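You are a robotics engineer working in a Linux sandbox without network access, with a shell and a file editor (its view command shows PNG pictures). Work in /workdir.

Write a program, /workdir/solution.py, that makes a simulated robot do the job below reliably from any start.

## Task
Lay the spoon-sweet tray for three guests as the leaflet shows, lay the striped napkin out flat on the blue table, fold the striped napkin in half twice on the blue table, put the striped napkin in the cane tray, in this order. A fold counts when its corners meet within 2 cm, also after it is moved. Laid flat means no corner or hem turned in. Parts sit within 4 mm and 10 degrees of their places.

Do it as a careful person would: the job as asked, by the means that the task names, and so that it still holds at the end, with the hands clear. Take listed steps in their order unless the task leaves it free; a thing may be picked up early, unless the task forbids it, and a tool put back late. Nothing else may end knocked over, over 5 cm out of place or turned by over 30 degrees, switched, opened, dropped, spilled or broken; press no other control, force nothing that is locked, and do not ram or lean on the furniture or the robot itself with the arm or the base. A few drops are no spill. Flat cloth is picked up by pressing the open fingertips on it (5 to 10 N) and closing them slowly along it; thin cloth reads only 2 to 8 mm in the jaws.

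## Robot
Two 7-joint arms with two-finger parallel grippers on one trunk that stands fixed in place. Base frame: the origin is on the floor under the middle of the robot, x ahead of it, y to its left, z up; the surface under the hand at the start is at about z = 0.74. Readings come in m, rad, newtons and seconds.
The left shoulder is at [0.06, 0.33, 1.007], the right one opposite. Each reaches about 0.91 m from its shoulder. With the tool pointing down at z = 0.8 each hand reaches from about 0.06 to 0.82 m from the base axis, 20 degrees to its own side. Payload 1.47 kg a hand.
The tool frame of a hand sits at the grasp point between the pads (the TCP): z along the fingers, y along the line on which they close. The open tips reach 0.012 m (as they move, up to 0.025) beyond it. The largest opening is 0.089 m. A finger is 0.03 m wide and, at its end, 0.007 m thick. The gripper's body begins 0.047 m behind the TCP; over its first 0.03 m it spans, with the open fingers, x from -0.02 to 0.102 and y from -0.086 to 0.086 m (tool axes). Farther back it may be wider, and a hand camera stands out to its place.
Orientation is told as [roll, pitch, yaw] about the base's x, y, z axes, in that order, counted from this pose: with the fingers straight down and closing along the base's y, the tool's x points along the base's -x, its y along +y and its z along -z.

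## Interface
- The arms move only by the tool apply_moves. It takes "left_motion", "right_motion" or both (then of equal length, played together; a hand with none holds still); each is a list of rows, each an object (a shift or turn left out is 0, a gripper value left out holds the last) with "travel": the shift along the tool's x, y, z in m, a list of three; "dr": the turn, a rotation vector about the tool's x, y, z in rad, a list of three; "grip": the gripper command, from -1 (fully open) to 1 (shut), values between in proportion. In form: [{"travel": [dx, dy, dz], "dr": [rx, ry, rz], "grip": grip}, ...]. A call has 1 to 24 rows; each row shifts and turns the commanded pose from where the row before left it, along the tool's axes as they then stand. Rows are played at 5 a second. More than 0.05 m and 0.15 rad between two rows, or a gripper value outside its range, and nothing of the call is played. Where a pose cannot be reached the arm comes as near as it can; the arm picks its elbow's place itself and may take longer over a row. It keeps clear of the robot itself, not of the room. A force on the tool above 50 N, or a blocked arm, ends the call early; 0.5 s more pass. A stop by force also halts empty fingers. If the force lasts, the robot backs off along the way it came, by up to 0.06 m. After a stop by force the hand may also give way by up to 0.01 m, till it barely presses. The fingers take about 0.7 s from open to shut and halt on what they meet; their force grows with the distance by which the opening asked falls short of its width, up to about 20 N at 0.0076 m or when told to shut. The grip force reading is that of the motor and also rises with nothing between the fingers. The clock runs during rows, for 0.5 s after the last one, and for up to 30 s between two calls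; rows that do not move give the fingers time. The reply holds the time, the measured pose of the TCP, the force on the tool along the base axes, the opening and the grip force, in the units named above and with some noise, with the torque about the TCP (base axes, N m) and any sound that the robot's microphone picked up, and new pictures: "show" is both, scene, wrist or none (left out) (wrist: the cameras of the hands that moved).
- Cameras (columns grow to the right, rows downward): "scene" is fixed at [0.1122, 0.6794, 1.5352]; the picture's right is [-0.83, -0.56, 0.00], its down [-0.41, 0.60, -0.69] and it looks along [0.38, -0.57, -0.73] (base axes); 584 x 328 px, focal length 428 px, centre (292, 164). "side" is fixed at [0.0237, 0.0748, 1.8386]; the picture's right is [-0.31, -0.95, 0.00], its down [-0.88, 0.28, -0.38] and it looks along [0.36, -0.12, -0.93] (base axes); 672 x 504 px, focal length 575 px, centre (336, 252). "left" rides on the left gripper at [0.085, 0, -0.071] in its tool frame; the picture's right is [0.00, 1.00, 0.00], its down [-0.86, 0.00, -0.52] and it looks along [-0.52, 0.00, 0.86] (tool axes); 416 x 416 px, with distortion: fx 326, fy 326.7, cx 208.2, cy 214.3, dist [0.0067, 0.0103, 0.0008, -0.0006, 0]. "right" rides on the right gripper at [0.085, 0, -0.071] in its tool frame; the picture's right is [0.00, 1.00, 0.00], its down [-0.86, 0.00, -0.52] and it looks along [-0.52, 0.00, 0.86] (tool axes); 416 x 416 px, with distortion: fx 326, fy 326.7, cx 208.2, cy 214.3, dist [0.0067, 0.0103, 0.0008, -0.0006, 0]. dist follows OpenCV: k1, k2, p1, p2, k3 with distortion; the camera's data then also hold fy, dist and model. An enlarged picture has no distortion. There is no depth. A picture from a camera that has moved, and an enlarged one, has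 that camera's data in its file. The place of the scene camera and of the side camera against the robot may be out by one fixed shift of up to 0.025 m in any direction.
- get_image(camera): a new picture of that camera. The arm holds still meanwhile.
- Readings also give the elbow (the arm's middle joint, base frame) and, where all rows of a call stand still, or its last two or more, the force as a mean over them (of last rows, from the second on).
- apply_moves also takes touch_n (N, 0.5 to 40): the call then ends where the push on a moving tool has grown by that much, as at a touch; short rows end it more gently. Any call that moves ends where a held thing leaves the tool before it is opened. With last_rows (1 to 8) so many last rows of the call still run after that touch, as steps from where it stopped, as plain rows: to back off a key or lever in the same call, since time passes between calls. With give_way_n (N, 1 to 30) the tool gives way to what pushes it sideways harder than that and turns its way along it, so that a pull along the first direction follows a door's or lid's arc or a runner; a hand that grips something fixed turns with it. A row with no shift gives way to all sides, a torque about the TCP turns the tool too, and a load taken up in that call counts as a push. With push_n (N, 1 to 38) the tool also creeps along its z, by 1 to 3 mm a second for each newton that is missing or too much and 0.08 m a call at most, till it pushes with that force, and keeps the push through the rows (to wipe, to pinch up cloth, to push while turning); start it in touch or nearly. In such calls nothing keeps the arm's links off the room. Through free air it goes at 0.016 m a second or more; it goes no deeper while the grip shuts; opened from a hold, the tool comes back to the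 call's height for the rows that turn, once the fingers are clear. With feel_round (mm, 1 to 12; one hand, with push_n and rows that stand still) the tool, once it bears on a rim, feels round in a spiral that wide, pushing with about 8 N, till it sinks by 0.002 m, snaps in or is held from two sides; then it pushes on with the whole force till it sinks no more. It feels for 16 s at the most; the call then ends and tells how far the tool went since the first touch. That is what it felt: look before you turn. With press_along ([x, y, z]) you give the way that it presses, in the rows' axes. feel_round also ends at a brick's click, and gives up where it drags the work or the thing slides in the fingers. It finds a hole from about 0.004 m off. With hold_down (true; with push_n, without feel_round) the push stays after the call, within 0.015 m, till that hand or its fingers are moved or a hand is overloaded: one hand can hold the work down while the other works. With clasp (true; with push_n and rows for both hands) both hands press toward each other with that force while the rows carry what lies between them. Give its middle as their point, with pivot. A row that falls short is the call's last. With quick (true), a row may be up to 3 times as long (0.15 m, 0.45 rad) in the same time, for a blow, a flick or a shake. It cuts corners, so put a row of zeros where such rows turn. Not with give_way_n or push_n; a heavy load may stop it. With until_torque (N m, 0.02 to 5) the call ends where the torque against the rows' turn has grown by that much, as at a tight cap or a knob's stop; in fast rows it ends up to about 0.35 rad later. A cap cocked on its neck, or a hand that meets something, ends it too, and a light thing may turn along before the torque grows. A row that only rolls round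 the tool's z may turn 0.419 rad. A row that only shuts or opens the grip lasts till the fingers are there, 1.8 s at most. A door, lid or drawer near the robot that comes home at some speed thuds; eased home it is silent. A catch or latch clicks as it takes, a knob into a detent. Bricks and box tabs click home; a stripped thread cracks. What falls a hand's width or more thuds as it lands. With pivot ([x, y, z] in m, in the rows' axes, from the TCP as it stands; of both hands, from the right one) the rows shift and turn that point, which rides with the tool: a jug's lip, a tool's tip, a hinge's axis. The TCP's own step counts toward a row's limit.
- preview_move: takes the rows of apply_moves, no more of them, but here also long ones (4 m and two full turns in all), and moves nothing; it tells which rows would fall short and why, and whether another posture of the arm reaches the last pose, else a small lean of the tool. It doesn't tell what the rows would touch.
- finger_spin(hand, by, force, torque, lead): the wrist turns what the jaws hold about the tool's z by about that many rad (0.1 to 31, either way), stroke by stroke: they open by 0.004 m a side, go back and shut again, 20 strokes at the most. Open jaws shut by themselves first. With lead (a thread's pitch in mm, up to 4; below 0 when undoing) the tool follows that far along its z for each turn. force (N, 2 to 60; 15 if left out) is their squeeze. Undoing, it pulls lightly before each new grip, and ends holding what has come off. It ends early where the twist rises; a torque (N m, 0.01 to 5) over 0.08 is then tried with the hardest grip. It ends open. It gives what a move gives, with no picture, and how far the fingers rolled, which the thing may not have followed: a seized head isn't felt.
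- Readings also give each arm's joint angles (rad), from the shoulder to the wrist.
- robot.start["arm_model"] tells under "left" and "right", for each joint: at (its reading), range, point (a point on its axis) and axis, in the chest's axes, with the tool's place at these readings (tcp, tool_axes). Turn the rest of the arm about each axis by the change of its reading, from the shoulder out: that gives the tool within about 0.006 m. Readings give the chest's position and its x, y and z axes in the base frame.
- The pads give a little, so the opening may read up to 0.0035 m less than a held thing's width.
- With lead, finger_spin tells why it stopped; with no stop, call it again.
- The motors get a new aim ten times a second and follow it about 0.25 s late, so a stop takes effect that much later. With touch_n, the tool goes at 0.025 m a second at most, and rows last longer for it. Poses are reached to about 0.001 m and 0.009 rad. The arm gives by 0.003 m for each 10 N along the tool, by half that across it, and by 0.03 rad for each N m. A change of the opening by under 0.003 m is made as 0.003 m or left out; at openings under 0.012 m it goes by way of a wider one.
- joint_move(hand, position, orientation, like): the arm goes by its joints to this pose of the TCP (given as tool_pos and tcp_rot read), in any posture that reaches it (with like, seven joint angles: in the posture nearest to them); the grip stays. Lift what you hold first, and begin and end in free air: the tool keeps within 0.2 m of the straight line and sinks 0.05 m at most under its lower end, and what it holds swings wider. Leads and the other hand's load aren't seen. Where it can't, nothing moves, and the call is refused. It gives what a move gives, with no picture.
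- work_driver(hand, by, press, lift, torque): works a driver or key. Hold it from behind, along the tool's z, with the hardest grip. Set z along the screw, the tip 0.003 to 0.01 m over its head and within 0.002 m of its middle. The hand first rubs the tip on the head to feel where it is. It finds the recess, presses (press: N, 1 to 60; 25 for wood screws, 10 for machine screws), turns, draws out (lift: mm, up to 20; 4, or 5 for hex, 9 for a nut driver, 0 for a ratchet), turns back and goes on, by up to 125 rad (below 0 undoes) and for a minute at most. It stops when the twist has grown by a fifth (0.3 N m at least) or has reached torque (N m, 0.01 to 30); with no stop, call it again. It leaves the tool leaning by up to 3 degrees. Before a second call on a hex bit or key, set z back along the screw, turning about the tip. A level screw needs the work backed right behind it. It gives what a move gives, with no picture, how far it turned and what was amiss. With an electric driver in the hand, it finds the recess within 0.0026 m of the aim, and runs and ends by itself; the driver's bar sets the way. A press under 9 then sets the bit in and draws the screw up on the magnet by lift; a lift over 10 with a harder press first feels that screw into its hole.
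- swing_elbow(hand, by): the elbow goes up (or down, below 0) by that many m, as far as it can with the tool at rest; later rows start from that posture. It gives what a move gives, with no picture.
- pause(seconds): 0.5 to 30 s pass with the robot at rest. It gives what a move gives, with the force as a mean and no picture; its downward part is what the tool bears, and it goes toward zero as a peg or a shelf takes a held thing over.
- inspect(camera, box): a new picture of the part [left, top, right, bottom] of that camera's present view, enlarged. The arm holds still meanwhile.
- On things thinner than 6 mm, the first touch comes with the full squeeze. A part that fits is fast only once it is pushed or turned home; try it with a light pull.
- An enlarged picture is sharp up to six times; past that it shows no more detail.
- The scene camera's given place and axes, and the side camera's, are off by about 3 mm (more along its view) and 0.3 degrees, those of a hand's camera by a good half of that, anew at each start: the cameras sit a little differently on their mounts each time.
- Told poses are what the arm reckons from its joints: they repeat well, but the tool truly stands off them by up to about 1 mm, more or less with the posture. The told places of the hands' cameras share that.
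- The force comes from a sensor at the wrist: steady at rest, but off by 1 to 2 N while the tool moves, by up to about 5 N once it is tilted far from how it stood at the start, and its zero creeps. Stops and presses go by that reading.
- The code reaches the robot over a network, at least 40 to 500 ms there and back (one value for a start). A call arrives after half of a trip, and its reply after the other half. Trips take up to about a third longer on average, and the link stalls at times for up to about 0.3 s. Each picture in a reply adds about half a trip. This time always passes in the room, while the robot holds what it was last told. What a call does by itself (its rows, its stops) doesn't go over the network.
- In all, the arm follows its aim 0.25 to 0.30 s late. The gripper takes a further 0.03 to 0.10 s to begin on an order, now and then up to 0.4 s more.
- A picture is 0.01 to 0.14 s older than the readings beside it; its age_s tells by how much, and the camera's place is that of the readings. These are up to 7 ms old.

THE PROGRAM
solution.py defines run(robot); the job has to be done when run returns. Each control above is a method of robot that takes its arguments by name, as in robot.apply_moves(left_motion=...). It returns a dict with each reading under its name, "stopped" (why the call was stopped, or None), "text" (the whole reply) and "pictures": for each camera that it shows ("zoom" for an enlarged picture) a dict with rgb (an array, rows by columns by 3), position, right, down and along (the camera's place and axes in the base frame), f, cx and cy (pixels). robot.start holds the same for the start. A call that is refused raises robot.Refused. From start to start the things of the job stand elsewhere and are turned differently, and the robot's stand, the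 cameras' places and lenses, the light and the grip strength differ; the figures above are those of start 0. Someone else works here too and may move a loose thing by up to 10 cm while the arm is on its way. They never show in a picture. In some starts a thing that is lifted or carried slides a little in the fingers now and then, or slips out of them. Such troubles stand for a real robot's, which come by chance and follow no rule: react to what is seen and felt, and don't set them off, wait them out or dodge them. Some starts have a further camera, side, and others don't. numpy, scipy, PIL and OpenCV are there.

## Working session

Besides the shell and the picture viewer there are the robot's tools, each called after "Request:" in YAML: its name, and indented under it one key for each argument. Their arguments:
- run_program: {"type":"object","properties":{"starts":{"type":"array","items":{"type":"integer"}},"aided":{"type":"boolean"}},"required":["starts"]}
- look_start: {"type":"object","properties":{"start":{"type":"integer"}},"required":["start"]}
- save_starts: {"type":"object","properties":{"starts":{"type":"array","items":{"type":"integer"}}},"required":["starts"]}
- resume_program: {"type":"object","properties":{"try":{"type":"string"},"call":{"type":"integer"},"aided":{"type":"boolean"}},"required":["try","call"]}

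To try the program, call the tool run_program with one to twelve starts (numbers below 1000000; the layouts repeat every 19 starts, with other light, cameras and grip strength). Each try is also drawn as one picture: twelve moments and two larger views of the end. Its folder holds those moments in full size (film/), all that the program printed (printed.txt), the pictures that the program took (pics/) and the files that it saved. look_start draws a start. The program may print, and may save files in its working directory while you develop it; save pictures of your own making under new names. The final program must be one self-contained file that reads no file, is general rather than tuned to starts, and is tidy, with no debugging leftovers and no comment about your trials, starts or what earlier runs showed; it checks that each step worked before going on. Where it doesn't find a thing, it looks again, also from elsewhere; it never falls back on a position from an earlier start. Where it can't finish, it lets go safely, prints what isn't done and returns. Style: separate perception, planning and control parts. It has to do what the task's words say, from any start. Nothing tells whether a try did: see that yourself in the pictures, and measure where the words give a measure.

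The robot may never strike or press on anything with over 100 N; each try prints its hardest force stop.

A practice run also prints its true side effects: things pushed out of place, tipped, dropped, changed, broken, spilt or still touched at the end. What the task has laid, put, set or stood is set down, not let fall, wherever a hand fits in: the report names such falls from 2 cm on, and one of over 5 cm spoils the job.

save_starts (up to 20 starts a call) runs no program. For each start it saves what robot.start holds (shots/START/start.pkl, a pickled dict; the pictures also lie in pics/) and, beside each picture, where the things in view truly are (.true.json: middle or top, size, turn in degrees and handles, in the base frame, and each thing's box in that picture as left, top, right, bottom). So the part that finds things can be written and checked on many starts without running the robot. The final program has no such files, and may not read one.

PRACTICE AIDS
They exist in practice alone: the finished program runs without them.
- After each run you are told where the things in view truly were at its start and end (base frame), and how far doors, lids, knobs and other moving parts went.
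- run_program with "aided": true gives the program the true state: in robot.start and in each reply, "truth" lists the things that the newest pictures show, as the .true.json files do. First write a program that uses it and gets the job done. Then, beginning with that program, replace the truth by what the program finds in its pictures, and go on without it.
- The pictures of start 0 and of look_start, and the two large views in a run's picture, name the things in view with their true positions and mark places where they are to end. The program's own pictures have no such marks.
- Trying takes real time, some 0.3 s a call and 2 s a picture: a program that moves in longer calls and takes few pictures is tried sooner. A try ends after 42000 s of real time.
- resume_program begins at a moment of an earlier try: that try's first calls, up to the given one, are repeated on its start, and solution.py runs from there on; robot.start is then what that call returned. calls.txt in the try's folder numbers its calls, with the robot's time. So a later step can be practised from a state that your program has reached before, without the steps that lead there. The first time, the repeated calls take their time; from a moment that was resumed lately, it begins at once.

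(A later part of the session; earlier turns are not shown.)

```bash
cd /workdir/dev; cat p5_tray.py
```

```text
def ring(count, radii, stride):
    """Spots on an ellipse, each far round from the one before."""
    return [np.multiply(radii, heading(2.5 + 2 * np.pi * stride * i / count)) for i in range(count)]


SPIRAL = sorted(patch(np.arange(-3, 4) * 0.0015, np.arange(-1, 2) * 0.0016), key=lambda step: np.hypot(step[0], 0.9 * step[1]))
PROBES = [(step, 0.0) for step in (SPIRAL[0], *ring(7, (0.0026, 0.0023), 2), SPIRAL[0], *ring(11, (0.0046, 0.0042), 4))]
FORK_PROBES = [(step, turn) for count in (5, 9, 13) for turn in (0.0, 0.2, -0.2) for step in SPIRAL[:count]]
FORK_STIFFNESS, ROCKING_OPENING, FORK_LEAN_LIMITS = 4000, 0.036, (0.0052, 0.0068)


@dataclass
class Hold:
    """A part in the jaws: where its foot and its outline are in the tool's frame."""
    part: Thing
    plan: Transfer
    grasp: Pose
    foot: np.ndarray
    outline: np.ndarray


class TrayLayer:
    """Sets the jar, the glasses, the dishes and the forks into the serving tray."""

    def __init__(self, bench):
        self.bench, self.arms, self.scene = bench, bench.arms, bench.scene
        self.fork_holds = {}

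    def lay(self):
        for _ in range(3):
            for seat in SEATS:
                if seat not in self.scene.seated:
                    persist(f"a {seat[0].name} is not in its pocket", self.seat_part, *seat, attempts=10)
            if self.all_seated():
                break
        else:
            raise Trouble("not all parts stay in their pockets")
        for slot in self.fork_order():
            persist("a fork is not in the rack", self.stand_fork, slot)
        self.straighten_forks()

    def all_seated(self):
        """Looks down on the tray from two sides. A part that neither view shows in its pocket is searched for anew."""
        bench, scene = self.bench, self.scene
        hand = max(HANDS, key=lambda hand: (hand in bench.calibrated, -dist(scene.tray.xy, SHOULDER[hand][:2])))
        bench.take_turn(hand)
        doubted = list(scene.seated)
        for turn in (0.0, 0.9, -0.9):
            bench.travel(hand, overview_pose(hand, scene.tray.xy, 0.33, turn), MAX_OPENING)
            view = bench.look(hand)
            scene.refresh(view, scene.tray)
            for seat in list(doubted):
                found = fit([view], scene.seat(*seat))
                note('CHECK', seat[0].name, (found.xy - scene.seat(*seat).xy) * 1000, found.score)
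                if found.score > (0.75 if seat[0] is GLASS else 0.85) and dist(found.xy, scene.seat(*seat).xy) < 0.005:
                    doubted.remove(seat)
            if not doubted:
                return True
        scene.seated = [seat for seat in scene.seated if seat not in doubted]
        bench.survey()
        return False

    def fork_order(self):
        """The rack's slots, beginning farthest from the camera, so that no fork hides the next slot."""
        scene = self.scene
        plan = plan_transfer(scene.block_fork(SLOTS[1]), scene.rack_fork(SLOTS[1]), scene.solids())
        return sorted(SLOTS, key=lambda slot: -scene.rack_fork(slot).xy @ heading(plan.place.yaw))

    def seat_part(self, kind, place):
        scene = self.scene
        for part in [part for part in scene.loose if part.kind in STOOD_UP]:
            self.stand_up(part)
        parts = [part for part in scene.loose if part.kind is kind]
        if not parts:
            self.bench.survey()
            raise Setback("it is not to be seen")
        part = min(parts, key=lambda part: (part.lift == 0, dist(part.xy, scene.tray.xy)))
        if part.lift:
            self.move(part, Thing(kind, bare_spot((part.xy + SHARED_REACH) / 2, 0.07, scene)))
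        hold = self.pick(part, lambda: part, lambda: scene.seat(kind, place))
        scene.loose.remove(part)
        self.put(hold, lambda: scene.seat(kind, place))
        self.bench.let_go(hold.plan.hand, GRIPS[kind.name].opening(GRIPS[kind.name].room_after))
        found = scene.seat(kind, place)
        seen = scene.refresh(self.bench.look(hold.plan.hand), found)
        note('SEATED', kind.name, (found.xy - scene.seat(kind, place).xy) * 1000, seen)
        if seen and (dist(found.xy, scene.seat(kind, place).xy) > 0.004 or kind is DISH and found.score < 0.75):
            scene.loose.append(found)
            raise Setback("it does not sit in it")
        scene.seated.append((kind, place))

    def stand_fork(self, slot):
        scene = self.scene
        if not scene.forks_in_block:
            raise Trouble("a fork is not in the rack: none is left in the block")
        source = min(scene.forks_in_block, key=lambda slot: (slot == SLOTS[1], scene.block_fork(slot).xy[0]))
        hold = self.pick(scene.block, lambda: scene.block_fork(source), lambda: scene.rack_fork(slot))
        scene.forks_in_block.remove(source)
        self.put(hold, lambda: scene.rack_fork(slot))
        self.arms.set_opening([hold.plan.hand], GRIPS["fork"].opening(GRIPS["fork"].room_after), rows=4)
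        self.fork_holds[slot] = hold
        self.rock_fork(slot)
        scene.forks_in_rack.append(slot)

    def rocking_pose(self, slot):
        """The pose with the fingertips beside the top of a fork in the rack."""
        hold, fork = self.fork_holds[slot], self.scene.rack_fork(slot)
        return grasp_pose(fork, self.held_over(hold, fork, 0.0).yaw, hold.plan.tilt).moved(up=0.02)

    def rock_fork(self, slot):
        """Nudges a fork's handle until the slot stops it, which turns the tines square.
        Then nudges it back a little past upright, where it rests against the slot's side."""
        arms, hand, middle = self.arms, self.fork_holds[slot].plan.hand, self.rocking_pose(slot)
        across = unit(middle.R[:2, 1])

        def push(shift):
            arms.play({hand: arms.rows({hand: [middle.moved(across * shift)]}, 0.02, ROCKING_OPENING)[hand] + [STILL] * 3})
            return (arms.pose(hand).xy - middle.xy) @ across, arms.force(hand)[:2] @ across

        push(0.0)
        _, free = push(0.011)
        for shift in np.arange(0.0175, 0.028, 0.0008):
            reached, force = push(shift)
            if free - force > 1.2:
                break
        else:
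            self.bench.let_go(hand, ROCKING_OPENING)
            raise Trouble("a fork does not stand in the rack")
        back = reached - (free - force) / FORK_STIFFNESS - ROCKING_OPENING - 0.0009
        push(back + 0.004)
        if push(back + 0.0003)[0] > back + 0.0009:
            push(back + 0.0003)
        note('ROCK', 1000 * (back + ROCKING_OPENING + 0.0009), free - force, 1000 * ((arms.pose(hand).xy - middle.xy) @ across - back))
        arms.go(hand, arms.pose(hand).moved(across * 0.001, 0.016), speed=0.01)
        self.bench.let_go(hand, ROCKING_OPENING)

    def shift_handle(self, slot, way):
        """Grips the top of a fork and takes it a little way along the rack."""
        arms, hand, pose = self.arms, self.fork_holds[slot].plan.hand, self.rocking_pose(slot).moved(up=-0.006)
        along = way * heading(self.scene.rack_fork(slot).yaw)
        first = pose.moved(-along * (0.003 - 0.002 * way * np.sign(slot[0])))
        if arms.go(hand, first, touch_n=5) == "done":
            arms.set_opening([hand], 0.002, rows=6)
            arms.go(hand, arms.pose(hand).moved(0.006 * along), speed=0.01, touch_n=4)
            arms.set_opening([hand], ROCKING_OPENING, rows=6)

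    def straighten_forks(self):
        """Looks down on the rack, and rocks those forks again that lean too far."""
        bench, scene = self.bench, self.scene
        hand = self.fork_holds[scene.forks_in_rack[-1]].plan.hand
        for _ in range(4):
            bench.take_turn(hand)
            bench.travel(hand, overview_pose(hand, scene.rack().xy, 0.31), MAX_OPENING)
            view = bench.look(hand)
            scene.refresh(view, scene.tray, least_shift=0.004)
            leans = np.array([scene.fork_lean(view, slot) for slot in SLOTS])
            leans[:, 0] -= np.median(leans[:, 0])
            leaning = [(slot, lean) for slot, lean in zip(SLOTS, leans) if (np.abs(lean) > FORK_LEAN_LIMITS).any()]
            if not leaning:
                break
            for slot, lean in leaning:
                hand = self.fork_holds[slot].plan.hand
                bench.take_turn(hand)
                bench.travel(hand, self.rocking_pose(slot).moved(up=0.04), ROCKING_OPENING)
                if abs(lean[0]) > FORK_LEAN_LIMITS[0]:
                    self.shift_handle(slot, -np.sign(lean[0]))
                self.rock_fork(slot)
        bench.park(hand)

    def stand_up(self, part):
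        """Lays a fallen part down where there is room round it, grips it aslant, and turns it onto its foot."""
        arms, bench, scene, grip = self.arms, self.bench, self.scene, GRIPS[part.kind.name]
        hand, place = righting_place(part, scene)
        note('RIGHT', hand, place.xy, place.yaw)
        for other in [other for other in scene.loose if other is not part and other.kind not in STOOD_UP]:
            if part.gap(other.corners()).min() < 0.03 and plan_transfer(part, place, scene.solids()).cost > 20:
                self.move(other, Thing(other.kind, bare_spot(other.xy, 0.08, scene)))
                hand, place = righting_place(part, scene)
        self.move(part, place)
        bench.take_turn(hand)
        astride, opening = grasp_pose(part, place.yaw + np.pi, 0.0), grip.opening(0.012)
        bench.travel(hand, astride.moved(up=HOVER), opening)
        arms.go(hand, astride.moved(up=0.04))
        if arms.go(hand, astride, touch_n=8) != "done":
            arms.go(hand, astride.moved(up=HOVER))
            bench.survey()
            raise Setback("the fingers met something")
        top_ahead = self.widens_ahead(hand, place.yaw) if part.kind is FALLEN_GLASS else np.cos(part.yaw - place.yaw) > 0
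        aslant, upright = righting_poses(part, place.yaw, top_ahead)
        arms.go(hand, aslant, speed=0.06, opening=opening)
        arms.set_opening([hand], 0.03, rows=6)
        note('ASLANT', top_ahead, arms.opening(hand))
        if arms.opening(hand) > 0.035:
            arms.go(hand, aslant.at_height(0.07), upright.moved(up=0.03), speed=0.06)
            arms.go(hand, upright.moved(up=-0.015), speed=0.01, touch_n=3)
        bench.let_go(hand, opening)
        scene.loose[scene.loose.index(part)] = Thing(STOOD_UP[part.kind], upright.xy)

    def widens_ahead(self, hand, way):
        """Feels at two places whether a glass between the fingers grows wider along a way, toward its mouth."""
        arms, pose, widths = self.arms, self.arms.pose(hand), []
        for along in (-0.011, 0.011):
            arms.go(hand, pose.moved(along * heading(way)), speed=0.06)
            arms.set_opening([hand], 0.03, rows=6)
            widths.append(arms.opening(hand))
            arms.set_opening([hand], 0.058, rows=3)
        note('WIDTHS', np.array(widths) * 1000)
        return widths[1] > widths[0]

    def move(self, part, goal):
        """Takes a loose part to another place on the table."""
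        hold = self.pick(part, lambda: part, lambda: goal)
        self.scene.loose.remove(part)
        pose = self.held_over(hold, goal, 0.0)
        self.set_down(hold, pose, 0.0)
        part.xy, part.yaw, part.lift = goal.xy, part.yaw + pose.yaw - hold.grasp.yaw, 0.0
        self.scene.loose.append(part)

    def hover_over(self, mark, part, goal):
        """Plans a part's transfer and brings the open hand over it, again if a close look shows things moved."""
        bench, scene = self.bench, self.scene
        grip = GRIPS[part().kind.name]
        for _ in range(4):
            plan = plan_transfer(part(), goal(), scene.solids())
            note('PLAN', part().kind.name, plan)
            planned = [thing.xy for thing in scene.standing()]
            bench.take_turn(plan.hand)
            bench.calibrate(plan.hand, scene.tray)
            bench.travel(plan.hand, plan.pick.moved(up=HOVER), grip.opening(grip.room_before))
            view = bench.look(plan.hand)
            if not scene.refresh(view, mark):
                bench.survey()
                raise Setback("it is not where it was")
            for thing in scene.loose:
                if thing is not mark and dist(thing.xy, mark.xy) < 0.15 and view.sees(thing.corners()) > 0.8:
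                    scene.refresh(view, thing)
            if max(dist(xy, thing.xy) for xy, thing in zip(planned, scene.standing())) < 0.012:
                return plan
        raise Setback("it is never found where it was last seen")

    def pick(self, mark, part, goal):
        """Grips a part, whose place follows from the `mark`; `part` and `goal` tell where they are now."""
        arms, plan = self.arms, self.hover_over(mark, part, goal)
        part, hand = part(), plan.hand
        grip = GRIPS[part.kind.name]
        yaw = plan.pick.yaw + (wrap(part.yaw - plan.pick.yaw, np.pi) if part.kind.period else 0)
        grasp = grasp_pose(part, yaw, plan.tilt)
        above = grasp.moved(up=part.kind.height - grip.tips_at + 0.006)
        arms.go(hand, above)
        arms.settle(hand, above, tolerance=0.001)
        if arms.go(hand, grasp, touch_n=8) != "done":
            arms.go(hand, grasp.moved(up=HOVER))
            raise Setback("the fingers met something")
        arms.settle(hand, grasp)
        arms.set_opening([hand], max(grip.width - 0.009, 0), rows=5)
        if not grip.holds(arms.opening(hand)):
            self.bench.let_go(hand, grip.opening(grip.room_before))
            raise Setback("the jaws missed it")
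        grasp = arms.pose(hand)
        return Hold(part, plan, grasp, (lifted(part.xy, part.lift) - grasp.p) @ grasp.R * [1, 0, 1],
                    (part.corners() - grasp.p) @ grasp.R)

    def in_hand(self, hold):
        """The held part as it stands now."""
        pose = self.arms.pose(hold.plan.hand)
        foot = pose.p + pose.R @ hold.foot
        return Thing(hold.part.kind, foot[:2], pose.yaw, foot[2] - TABLE_Z)

    def check_hold(self, hold):
        """Gives up a part that has left the jaws, and sets one back that has slid far in them."""
        hand = hold.plan.hand
        if not GRIPS[hold.part.kind.name].holds(self.arms.opening(hand)):
            self.arms.rest()
            if self.arms.squeeze(hand) > 4:
                self.put_back(hold)
            self.bench.survey()
            raise Setback("it slipped in the fingers")

    def held_over(self, hold, goal, height, offset=(0.0, 0.0), turn=0.0):
        """The pose that holds a part's foot at a height over its goal, offset along the tool's level axes and turned."""
        yaw = hold.plan.place.yaw + (wrap(goal.yaw - hold.plan.place.yaw, np.pi) if goal.kind.period else 0)
        pose = Pose([0, 0, 0], yaw + turn, heading(yaw + turn) * hold.plan.tilt)
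        return pose.at(lifted(goal.xy + turn2(yaw) @ offset, height) - pose.R @ hold.foot)

    def sight_tines(self, hold):
        """Holds a fork over the bare table to see where its foot is, since it turns easily between the pads."""
        hand, pose = hold.plan.hand, self.arms.pose(hold.plan.hand)
        sight = pose.R @ (hold.foot - CAMERA_AT)
        to_table = pose.R @ hold.foot - 0.13 * sight / sight[2]
        spot = bare_spot(pose.xy + to_table[:2], 0.06, self.scene)
        for ahead in (0.0, 0.025, -0.025):
            self.bench.travel(hand, pose.at(lifted(spot + (ahead, 0.0), 0) - to_table), load=hold.outline)
            self.check_hold(hold)
            foot = fork_foot(self.bench.look(hand), hold.foot)
            if foot is not None:
                hold.foot = foot * (1, 0.4, 1)
                break
        note('TINES', hold.foot * 1000)

    def aim(self, hold, goal, rim):
        """Holds a part over its goal as a close look shows it; looks from higher up if the tray is not there."""
        bench, scene, hand = self.bench, self.scene, hold.plan.hand
        if hold.part.kind is FORK:
            self.sight_tines(hold)
        for rise in (0.13, 0.2, None):
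            bench.travel(hand, self.held_over(hold, goal(), rim + 0.06), load=hold.outline)
            self.check_hold(hold)
            landmark = scene.rack() if goal().kind is FORK else Thing(POCKET[goal().kind.name], goal().xy)
            if scene.align_tray(bench.look(hand), landmark, self.in_hand(hold)) or not rise:
                return
            bench.travel(hand, self.held_over(hold, goal(), rim + rise), load=hold.outline)
            scene.refresh(bench.look(hand), scene.tray, [self.in_hand(hold)], least_shift=0.008)

    def probe(self, hold, start, lowest):
        """Lowers a part from a pose until it touches. Gives its foot's height then, or None without a touch."""
        arms, hand = self.arms, hold.plan.hand
        touched = arms.go(hand, start, touch_n=5) != "done"
        if not touched:
            arms.settle(hand, start, hold.foot)
            down = lowest - self.in_hand(hold).lift
            touched = arms.go(hand, arms.pose(hand).moved(up=down), speed=0.007, touch_n=3) != "done"
        return self.in_hand(hold).lift if touched else None

    def put(self, hold, goal):
        """Carries a part to its goal and lowers it, at places round about while it meets the rim.
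        A part may have slid in the jaws, so a step between two touches tells the floor as well as its height does.
        A part that sinks by less than that has come askew, and is taken anew."""
        arms, hand, is_fork = self.arms, hold.plan.hand, hold.part.kind is FORK
        rim, floor, pattern = RACK_TOP if is_fork else CORK_TOP, goal().lift, FORK_PROBES if is_fork else PROBES
        arms.go(hand, arms.pose(hand).moved(up=0.045), speed=0.08)
        self.check_hold(hold)
        probes, touches, clear = list(pattern), [], rim + 0.012
        for count in range(len(pattern)):
            offset, turn = probe = probes.pop(0)
            if not touches or not offset.any():
                self.aim(hold, goal, rim)
            depth = self.probe(hold, self.held_over(hold, goal(), clear, offset, turn), floor - 0.005)
            note('DOWN', hold.part.kind.name, count, offset * 1000, turn, depth or 0.0)
            self.check_hold(hold)
            if depth is None or depth > rim + 0.018:
                arms.go(hand, arms.pose(hand).moved(up=0.03), speed=0.05)
                probes, touches = list(pattern), []
                continue
            doubt = (0.4 if is_fork or not touches else 0.27) * (rim - floor)
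            if depth < floor + doubt or any(-doubt < other - depth - (rim - floor) < 0.003 for other, _ in touches):
                return
            if touches and not is_fork and depth < touches[-1][0] - 0.0025:
                break
            if is_fork and len(touches) > 1 and all(abs(other - depth) < 0.0015 for other, _ in touches[:2]):
                hold.foot[2], depth, touches = hold.foot[2] + depth - rim, rim, [(rim, probe)]
            lower = [spot for other, spot in touches if depth - other > (rim - floor) / 2]
            probes = lower[:1] + probes
            touches = [(depth, probe)] + ([] if lower else touches)
            clear = depth + 0.004 + (rim - floor) * (depth < floor + 0.018)
            arms.go(hand, arms.pose(hand).moved(up=clear - depth), speed=0.05)
        self.put_back(hold)
        self.bench.survey()
        raise Setback("it does not go in")

    def set_down(self, hold, pose, lift):
        """Lowers a part by touch onto ground of a height, from over a pose, and lets go of it."""
        hand, grip = hold.plan.hand, GRIPS[hold.part.kind.name]
        self.arms.go(hand, self.arms.pose(hand).moved(up=0.04), speed=0.08)
        self.bench.travel(hand, pose.moved(up=0.06), load=hold.outline + (0, 0, 0.04))
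        if self.arms.squeeze(hand) < 4:
            self.bench.survey()
            raise Setback("it slipped out of the fingers")
        self.probe(hold, pose.moved(up=0.03), lift - 0.005)
        self.bench.let_go(hand, grip.opening(grip.room_after))

    def put_back(self, hold):
        """Sets a part down where it was taken from."""
        part = hold.part
        self.set_down(hold, hold.grasp, part.lift)
        if part.kind is FORK:
            self.scene.forks_in_block.insert(0, min(SLOTS, key=lambda slot: dist(self.scene.block.outward(slot), part.xy)))
```

```bash
cd /workdir/dev; mkdir -p old/v50; cp p[0-9]*.py old/v50/; cat xloop.py; cat ed.py; ls -d /workdir/*/ | head; ls /workdir/runs 2>/dev/null | sed 's/_.*//' | sort | uniq -c | tail -40 | tr '\n' ' '
```

```text
LIMIT = 68 * 60
def _ticket():
    import os
    for i in range(100):
        try: os.close(os.open('/workdir/dev/tickets/%d' % i, os.O_CREAT | os.O_EXCL)); return i
        except FileExistsError: pass
TK = _ticket(); VS, VT = TK % 2, TK // 2 % 2
_eh, _ps = end_handle, plan_scoop
def end_handle(*a): return replace(_eh(*a), bite=0.022) if VS else _eh(*a)
def plan_scoop(handle):
    P = _ps(handle)
    if VS and handle.bite < 0.03: P[4] = scoop_pose(handle.point(handle.overhang - 0.009, 0.015), handle.inward, SCOOP_LEAN, SCOOP_OPENING)
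    return P
if VT:
    def plan_turnover(handle, length):
        free = length / 2 - handle.bite + 0.0035
        return [scoop_pose(handle.point(handle.bite + on * free, SCOOP_HEIGHT + up * free), handle.inward, lean) for on, up, lean in
                ((0.29, 0.38, 0.6), (0.62, 0.6, 0.3), (0.96, 0.72, 0.0), (1.4, 0.48, -0.25), (1.82, 0.19, -0.55), (2.0, 0.066, -0.7))]
_stow = NapkinFolder.stow
def _stow2(self, cloth):
    if _time.time() - _T0 > 56 * 60: return _stow(self, cloth)
    note('ALL DONE'); self.nearly_flat = 0; self.give_up_folds(cloth); raise Setback('again')
NapkinFolder.stow = _stow2
def _forks_only(self):
    note('VARIANT scoop', VS, 'turn', VT)
    if TK < 9: return
    for slot in self.fork_order(): persist("a fork is not in the rack", self.stand_fork, slot)
    self.straighten_forks()
    for slot, way in ((SLOTS[2], 1), (SLOTS[0], -1)):
        hand = self.fork_holds[slot].plan.hand; self.bench.take_turn(hand); self.bench.travel(hand, self.rocking_pose(slot).moved(up=0.04), ROCKING_OPENING)
        pose = self.rocking_pose(slot).moved(up=-0.006); self.arms.go(hand, pose); self.arms.set_opening([hand], 0.002, rows=6)
        self.arms.go(hand, pose.moved(0.0085 * way * heading(self.scene.tray.yaw)), speed=0.01, touch_n=4); self.arms.set_opening([hand], ROCKING_OPENING, rows=6); self.bench.let_go(hand, ROCKING_OPENING)
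    forks(self, 'forced'); self.straighten_forks()
TrayLayer.lay = _forks_only
_init = NapkinFolder.__init__
def _init2(self, bench, check): _init(self, bench, lambda: None)
NapkinFolder.__init__ = _init2
def sub(f,a,b,n=1):
    f='/workdir/dev/'+f; s=open(f).read(); assert s.count(a)>=1,(f,a); open(f,'w').write(s.replace(a,b) if n==0 else s.replace(a,b,n))
def cut(f,a,b,new):
    f='/workdir/dev/'+f; s=open(f).read(); i=s.index(a); j=s.index(b,i) if b else len(s); open(f,'w').write(s[:i]+new+s[j:])
P1,P2,P2B,P3,P3B,P4,P5,P6,P9=['/workdir/dev/'+f for f in 'p1_geometry.py p2_perception.py p2b_napkin.py p3_planning.py p3b_napkin.py p4_control.py p5_tray.py p6_napkin.py p9_run.py'.split()]
def rep(f,a,b):
    s=open(f).read(); assert s.count(a)==1,(f,a,s.count(a)); open(f,'w').write(s.replace(a,b))
def between(f,a,b,new):
    s=open(f).read(); i=s.index(a); j=s.index(b,i) if b else len(s); open(f,'w').write(s[:i]+new+s[j:])
/workdir/dev/
/workdir/pics/
/workdir/runs/
/workdir/shots/
/workdir/start0/
/workdir/v/
      1 037       1 038       1 039       1 040       1 041       1 042       1 043       1 044      12 045       1 046       1 047       1 048       1 049       1 050       1 051       1 052       1 053      12 054       1 055       1 056       1 057       1 058       1 059       1 060       1 061       1 062      12 063       1 064      12 065      12 066      12 067       1 068       1 069       1 070       1 071      12 072       1 073      12 074       1 075      12 076 
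```

```bash
cd /workdir/dev; cat s.py
```

```text
# compact story of each run: s.py 'NNN*' [all]
import sys,glob,re
for d in sorted(glob.glob('/workdir/runs/'+sys.argv[1])):
    out=[]; n=t=0; folded=False
    for l in open(d+'/log.txt'):
        l=l.rstrip(); m=re.match(r'  #(\d+) (?:t\d+/(\d+))?',l)
        if m:
            n=int(m[1]); t=int(m[2] or t); continue
        w=l.split()
        if l.startswith('SNAP view'):
            m=re.search(r'share (\S+) box \[(.*?)\] d (-?\d+)(?: T \S+ \[(.*?)\] z \[(.*?)\])?',l); D=sorted(map(int,m[4].split(','))) if m[4] else None
            if folded: out.append('[%s:%s d%s %s]'%(w[2],'x'.join(m[2].split()),m[3],'' if not D else 'E%d'%D[-1] if D[-1]<100 else 'e%d,%d'%(D[0],D[1])))
            else: out.append(m[1][1:] if float(m[1])<0.94 else '%s(d%s)'%(m[1].lstrip('0'),m[3]))
        elif w[0] in('TUG','SPAN','WIPE','FLIP'): out.append({'TUG':'t','SPAN':'S','WIPE':'w','FLIP':'FLIP'}[w[0]]); folded=False
        elif w[0]=='TURN': out.append('>' if float(w[-1])>-0.005 else '>NO')
        elif w[0]=='FOLD': out.append('\n   FOLD#%d@%dm'%(n,t/60)); folded=True
        elif w[0]=='SCOOP': out.append('sc'+w[1])
        elif w[0]=='STOW': out.append('STOW%.0f'%(1000*float(w[-1])))
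        elif l.startswith('SNAP laid'): out.append(' '.join(w[1:-1]))
        elif w[0] in('SETBACK','TROUBLE','Traceback'): out.append('<#%d %s>'%(n,l[:45] if w[0]!='SETBACK' else l[8:40]))
        elif l.startswith(('ALL DONE','NAPKIN DONE','TRAY DONE')): out.append('%s-DONE#%d@%dm'%(w[0],n,t/60)); folded=False
    print(d[-3:],'L%d'%(int(d.split('start')[1])%19),' '.join(out))
```

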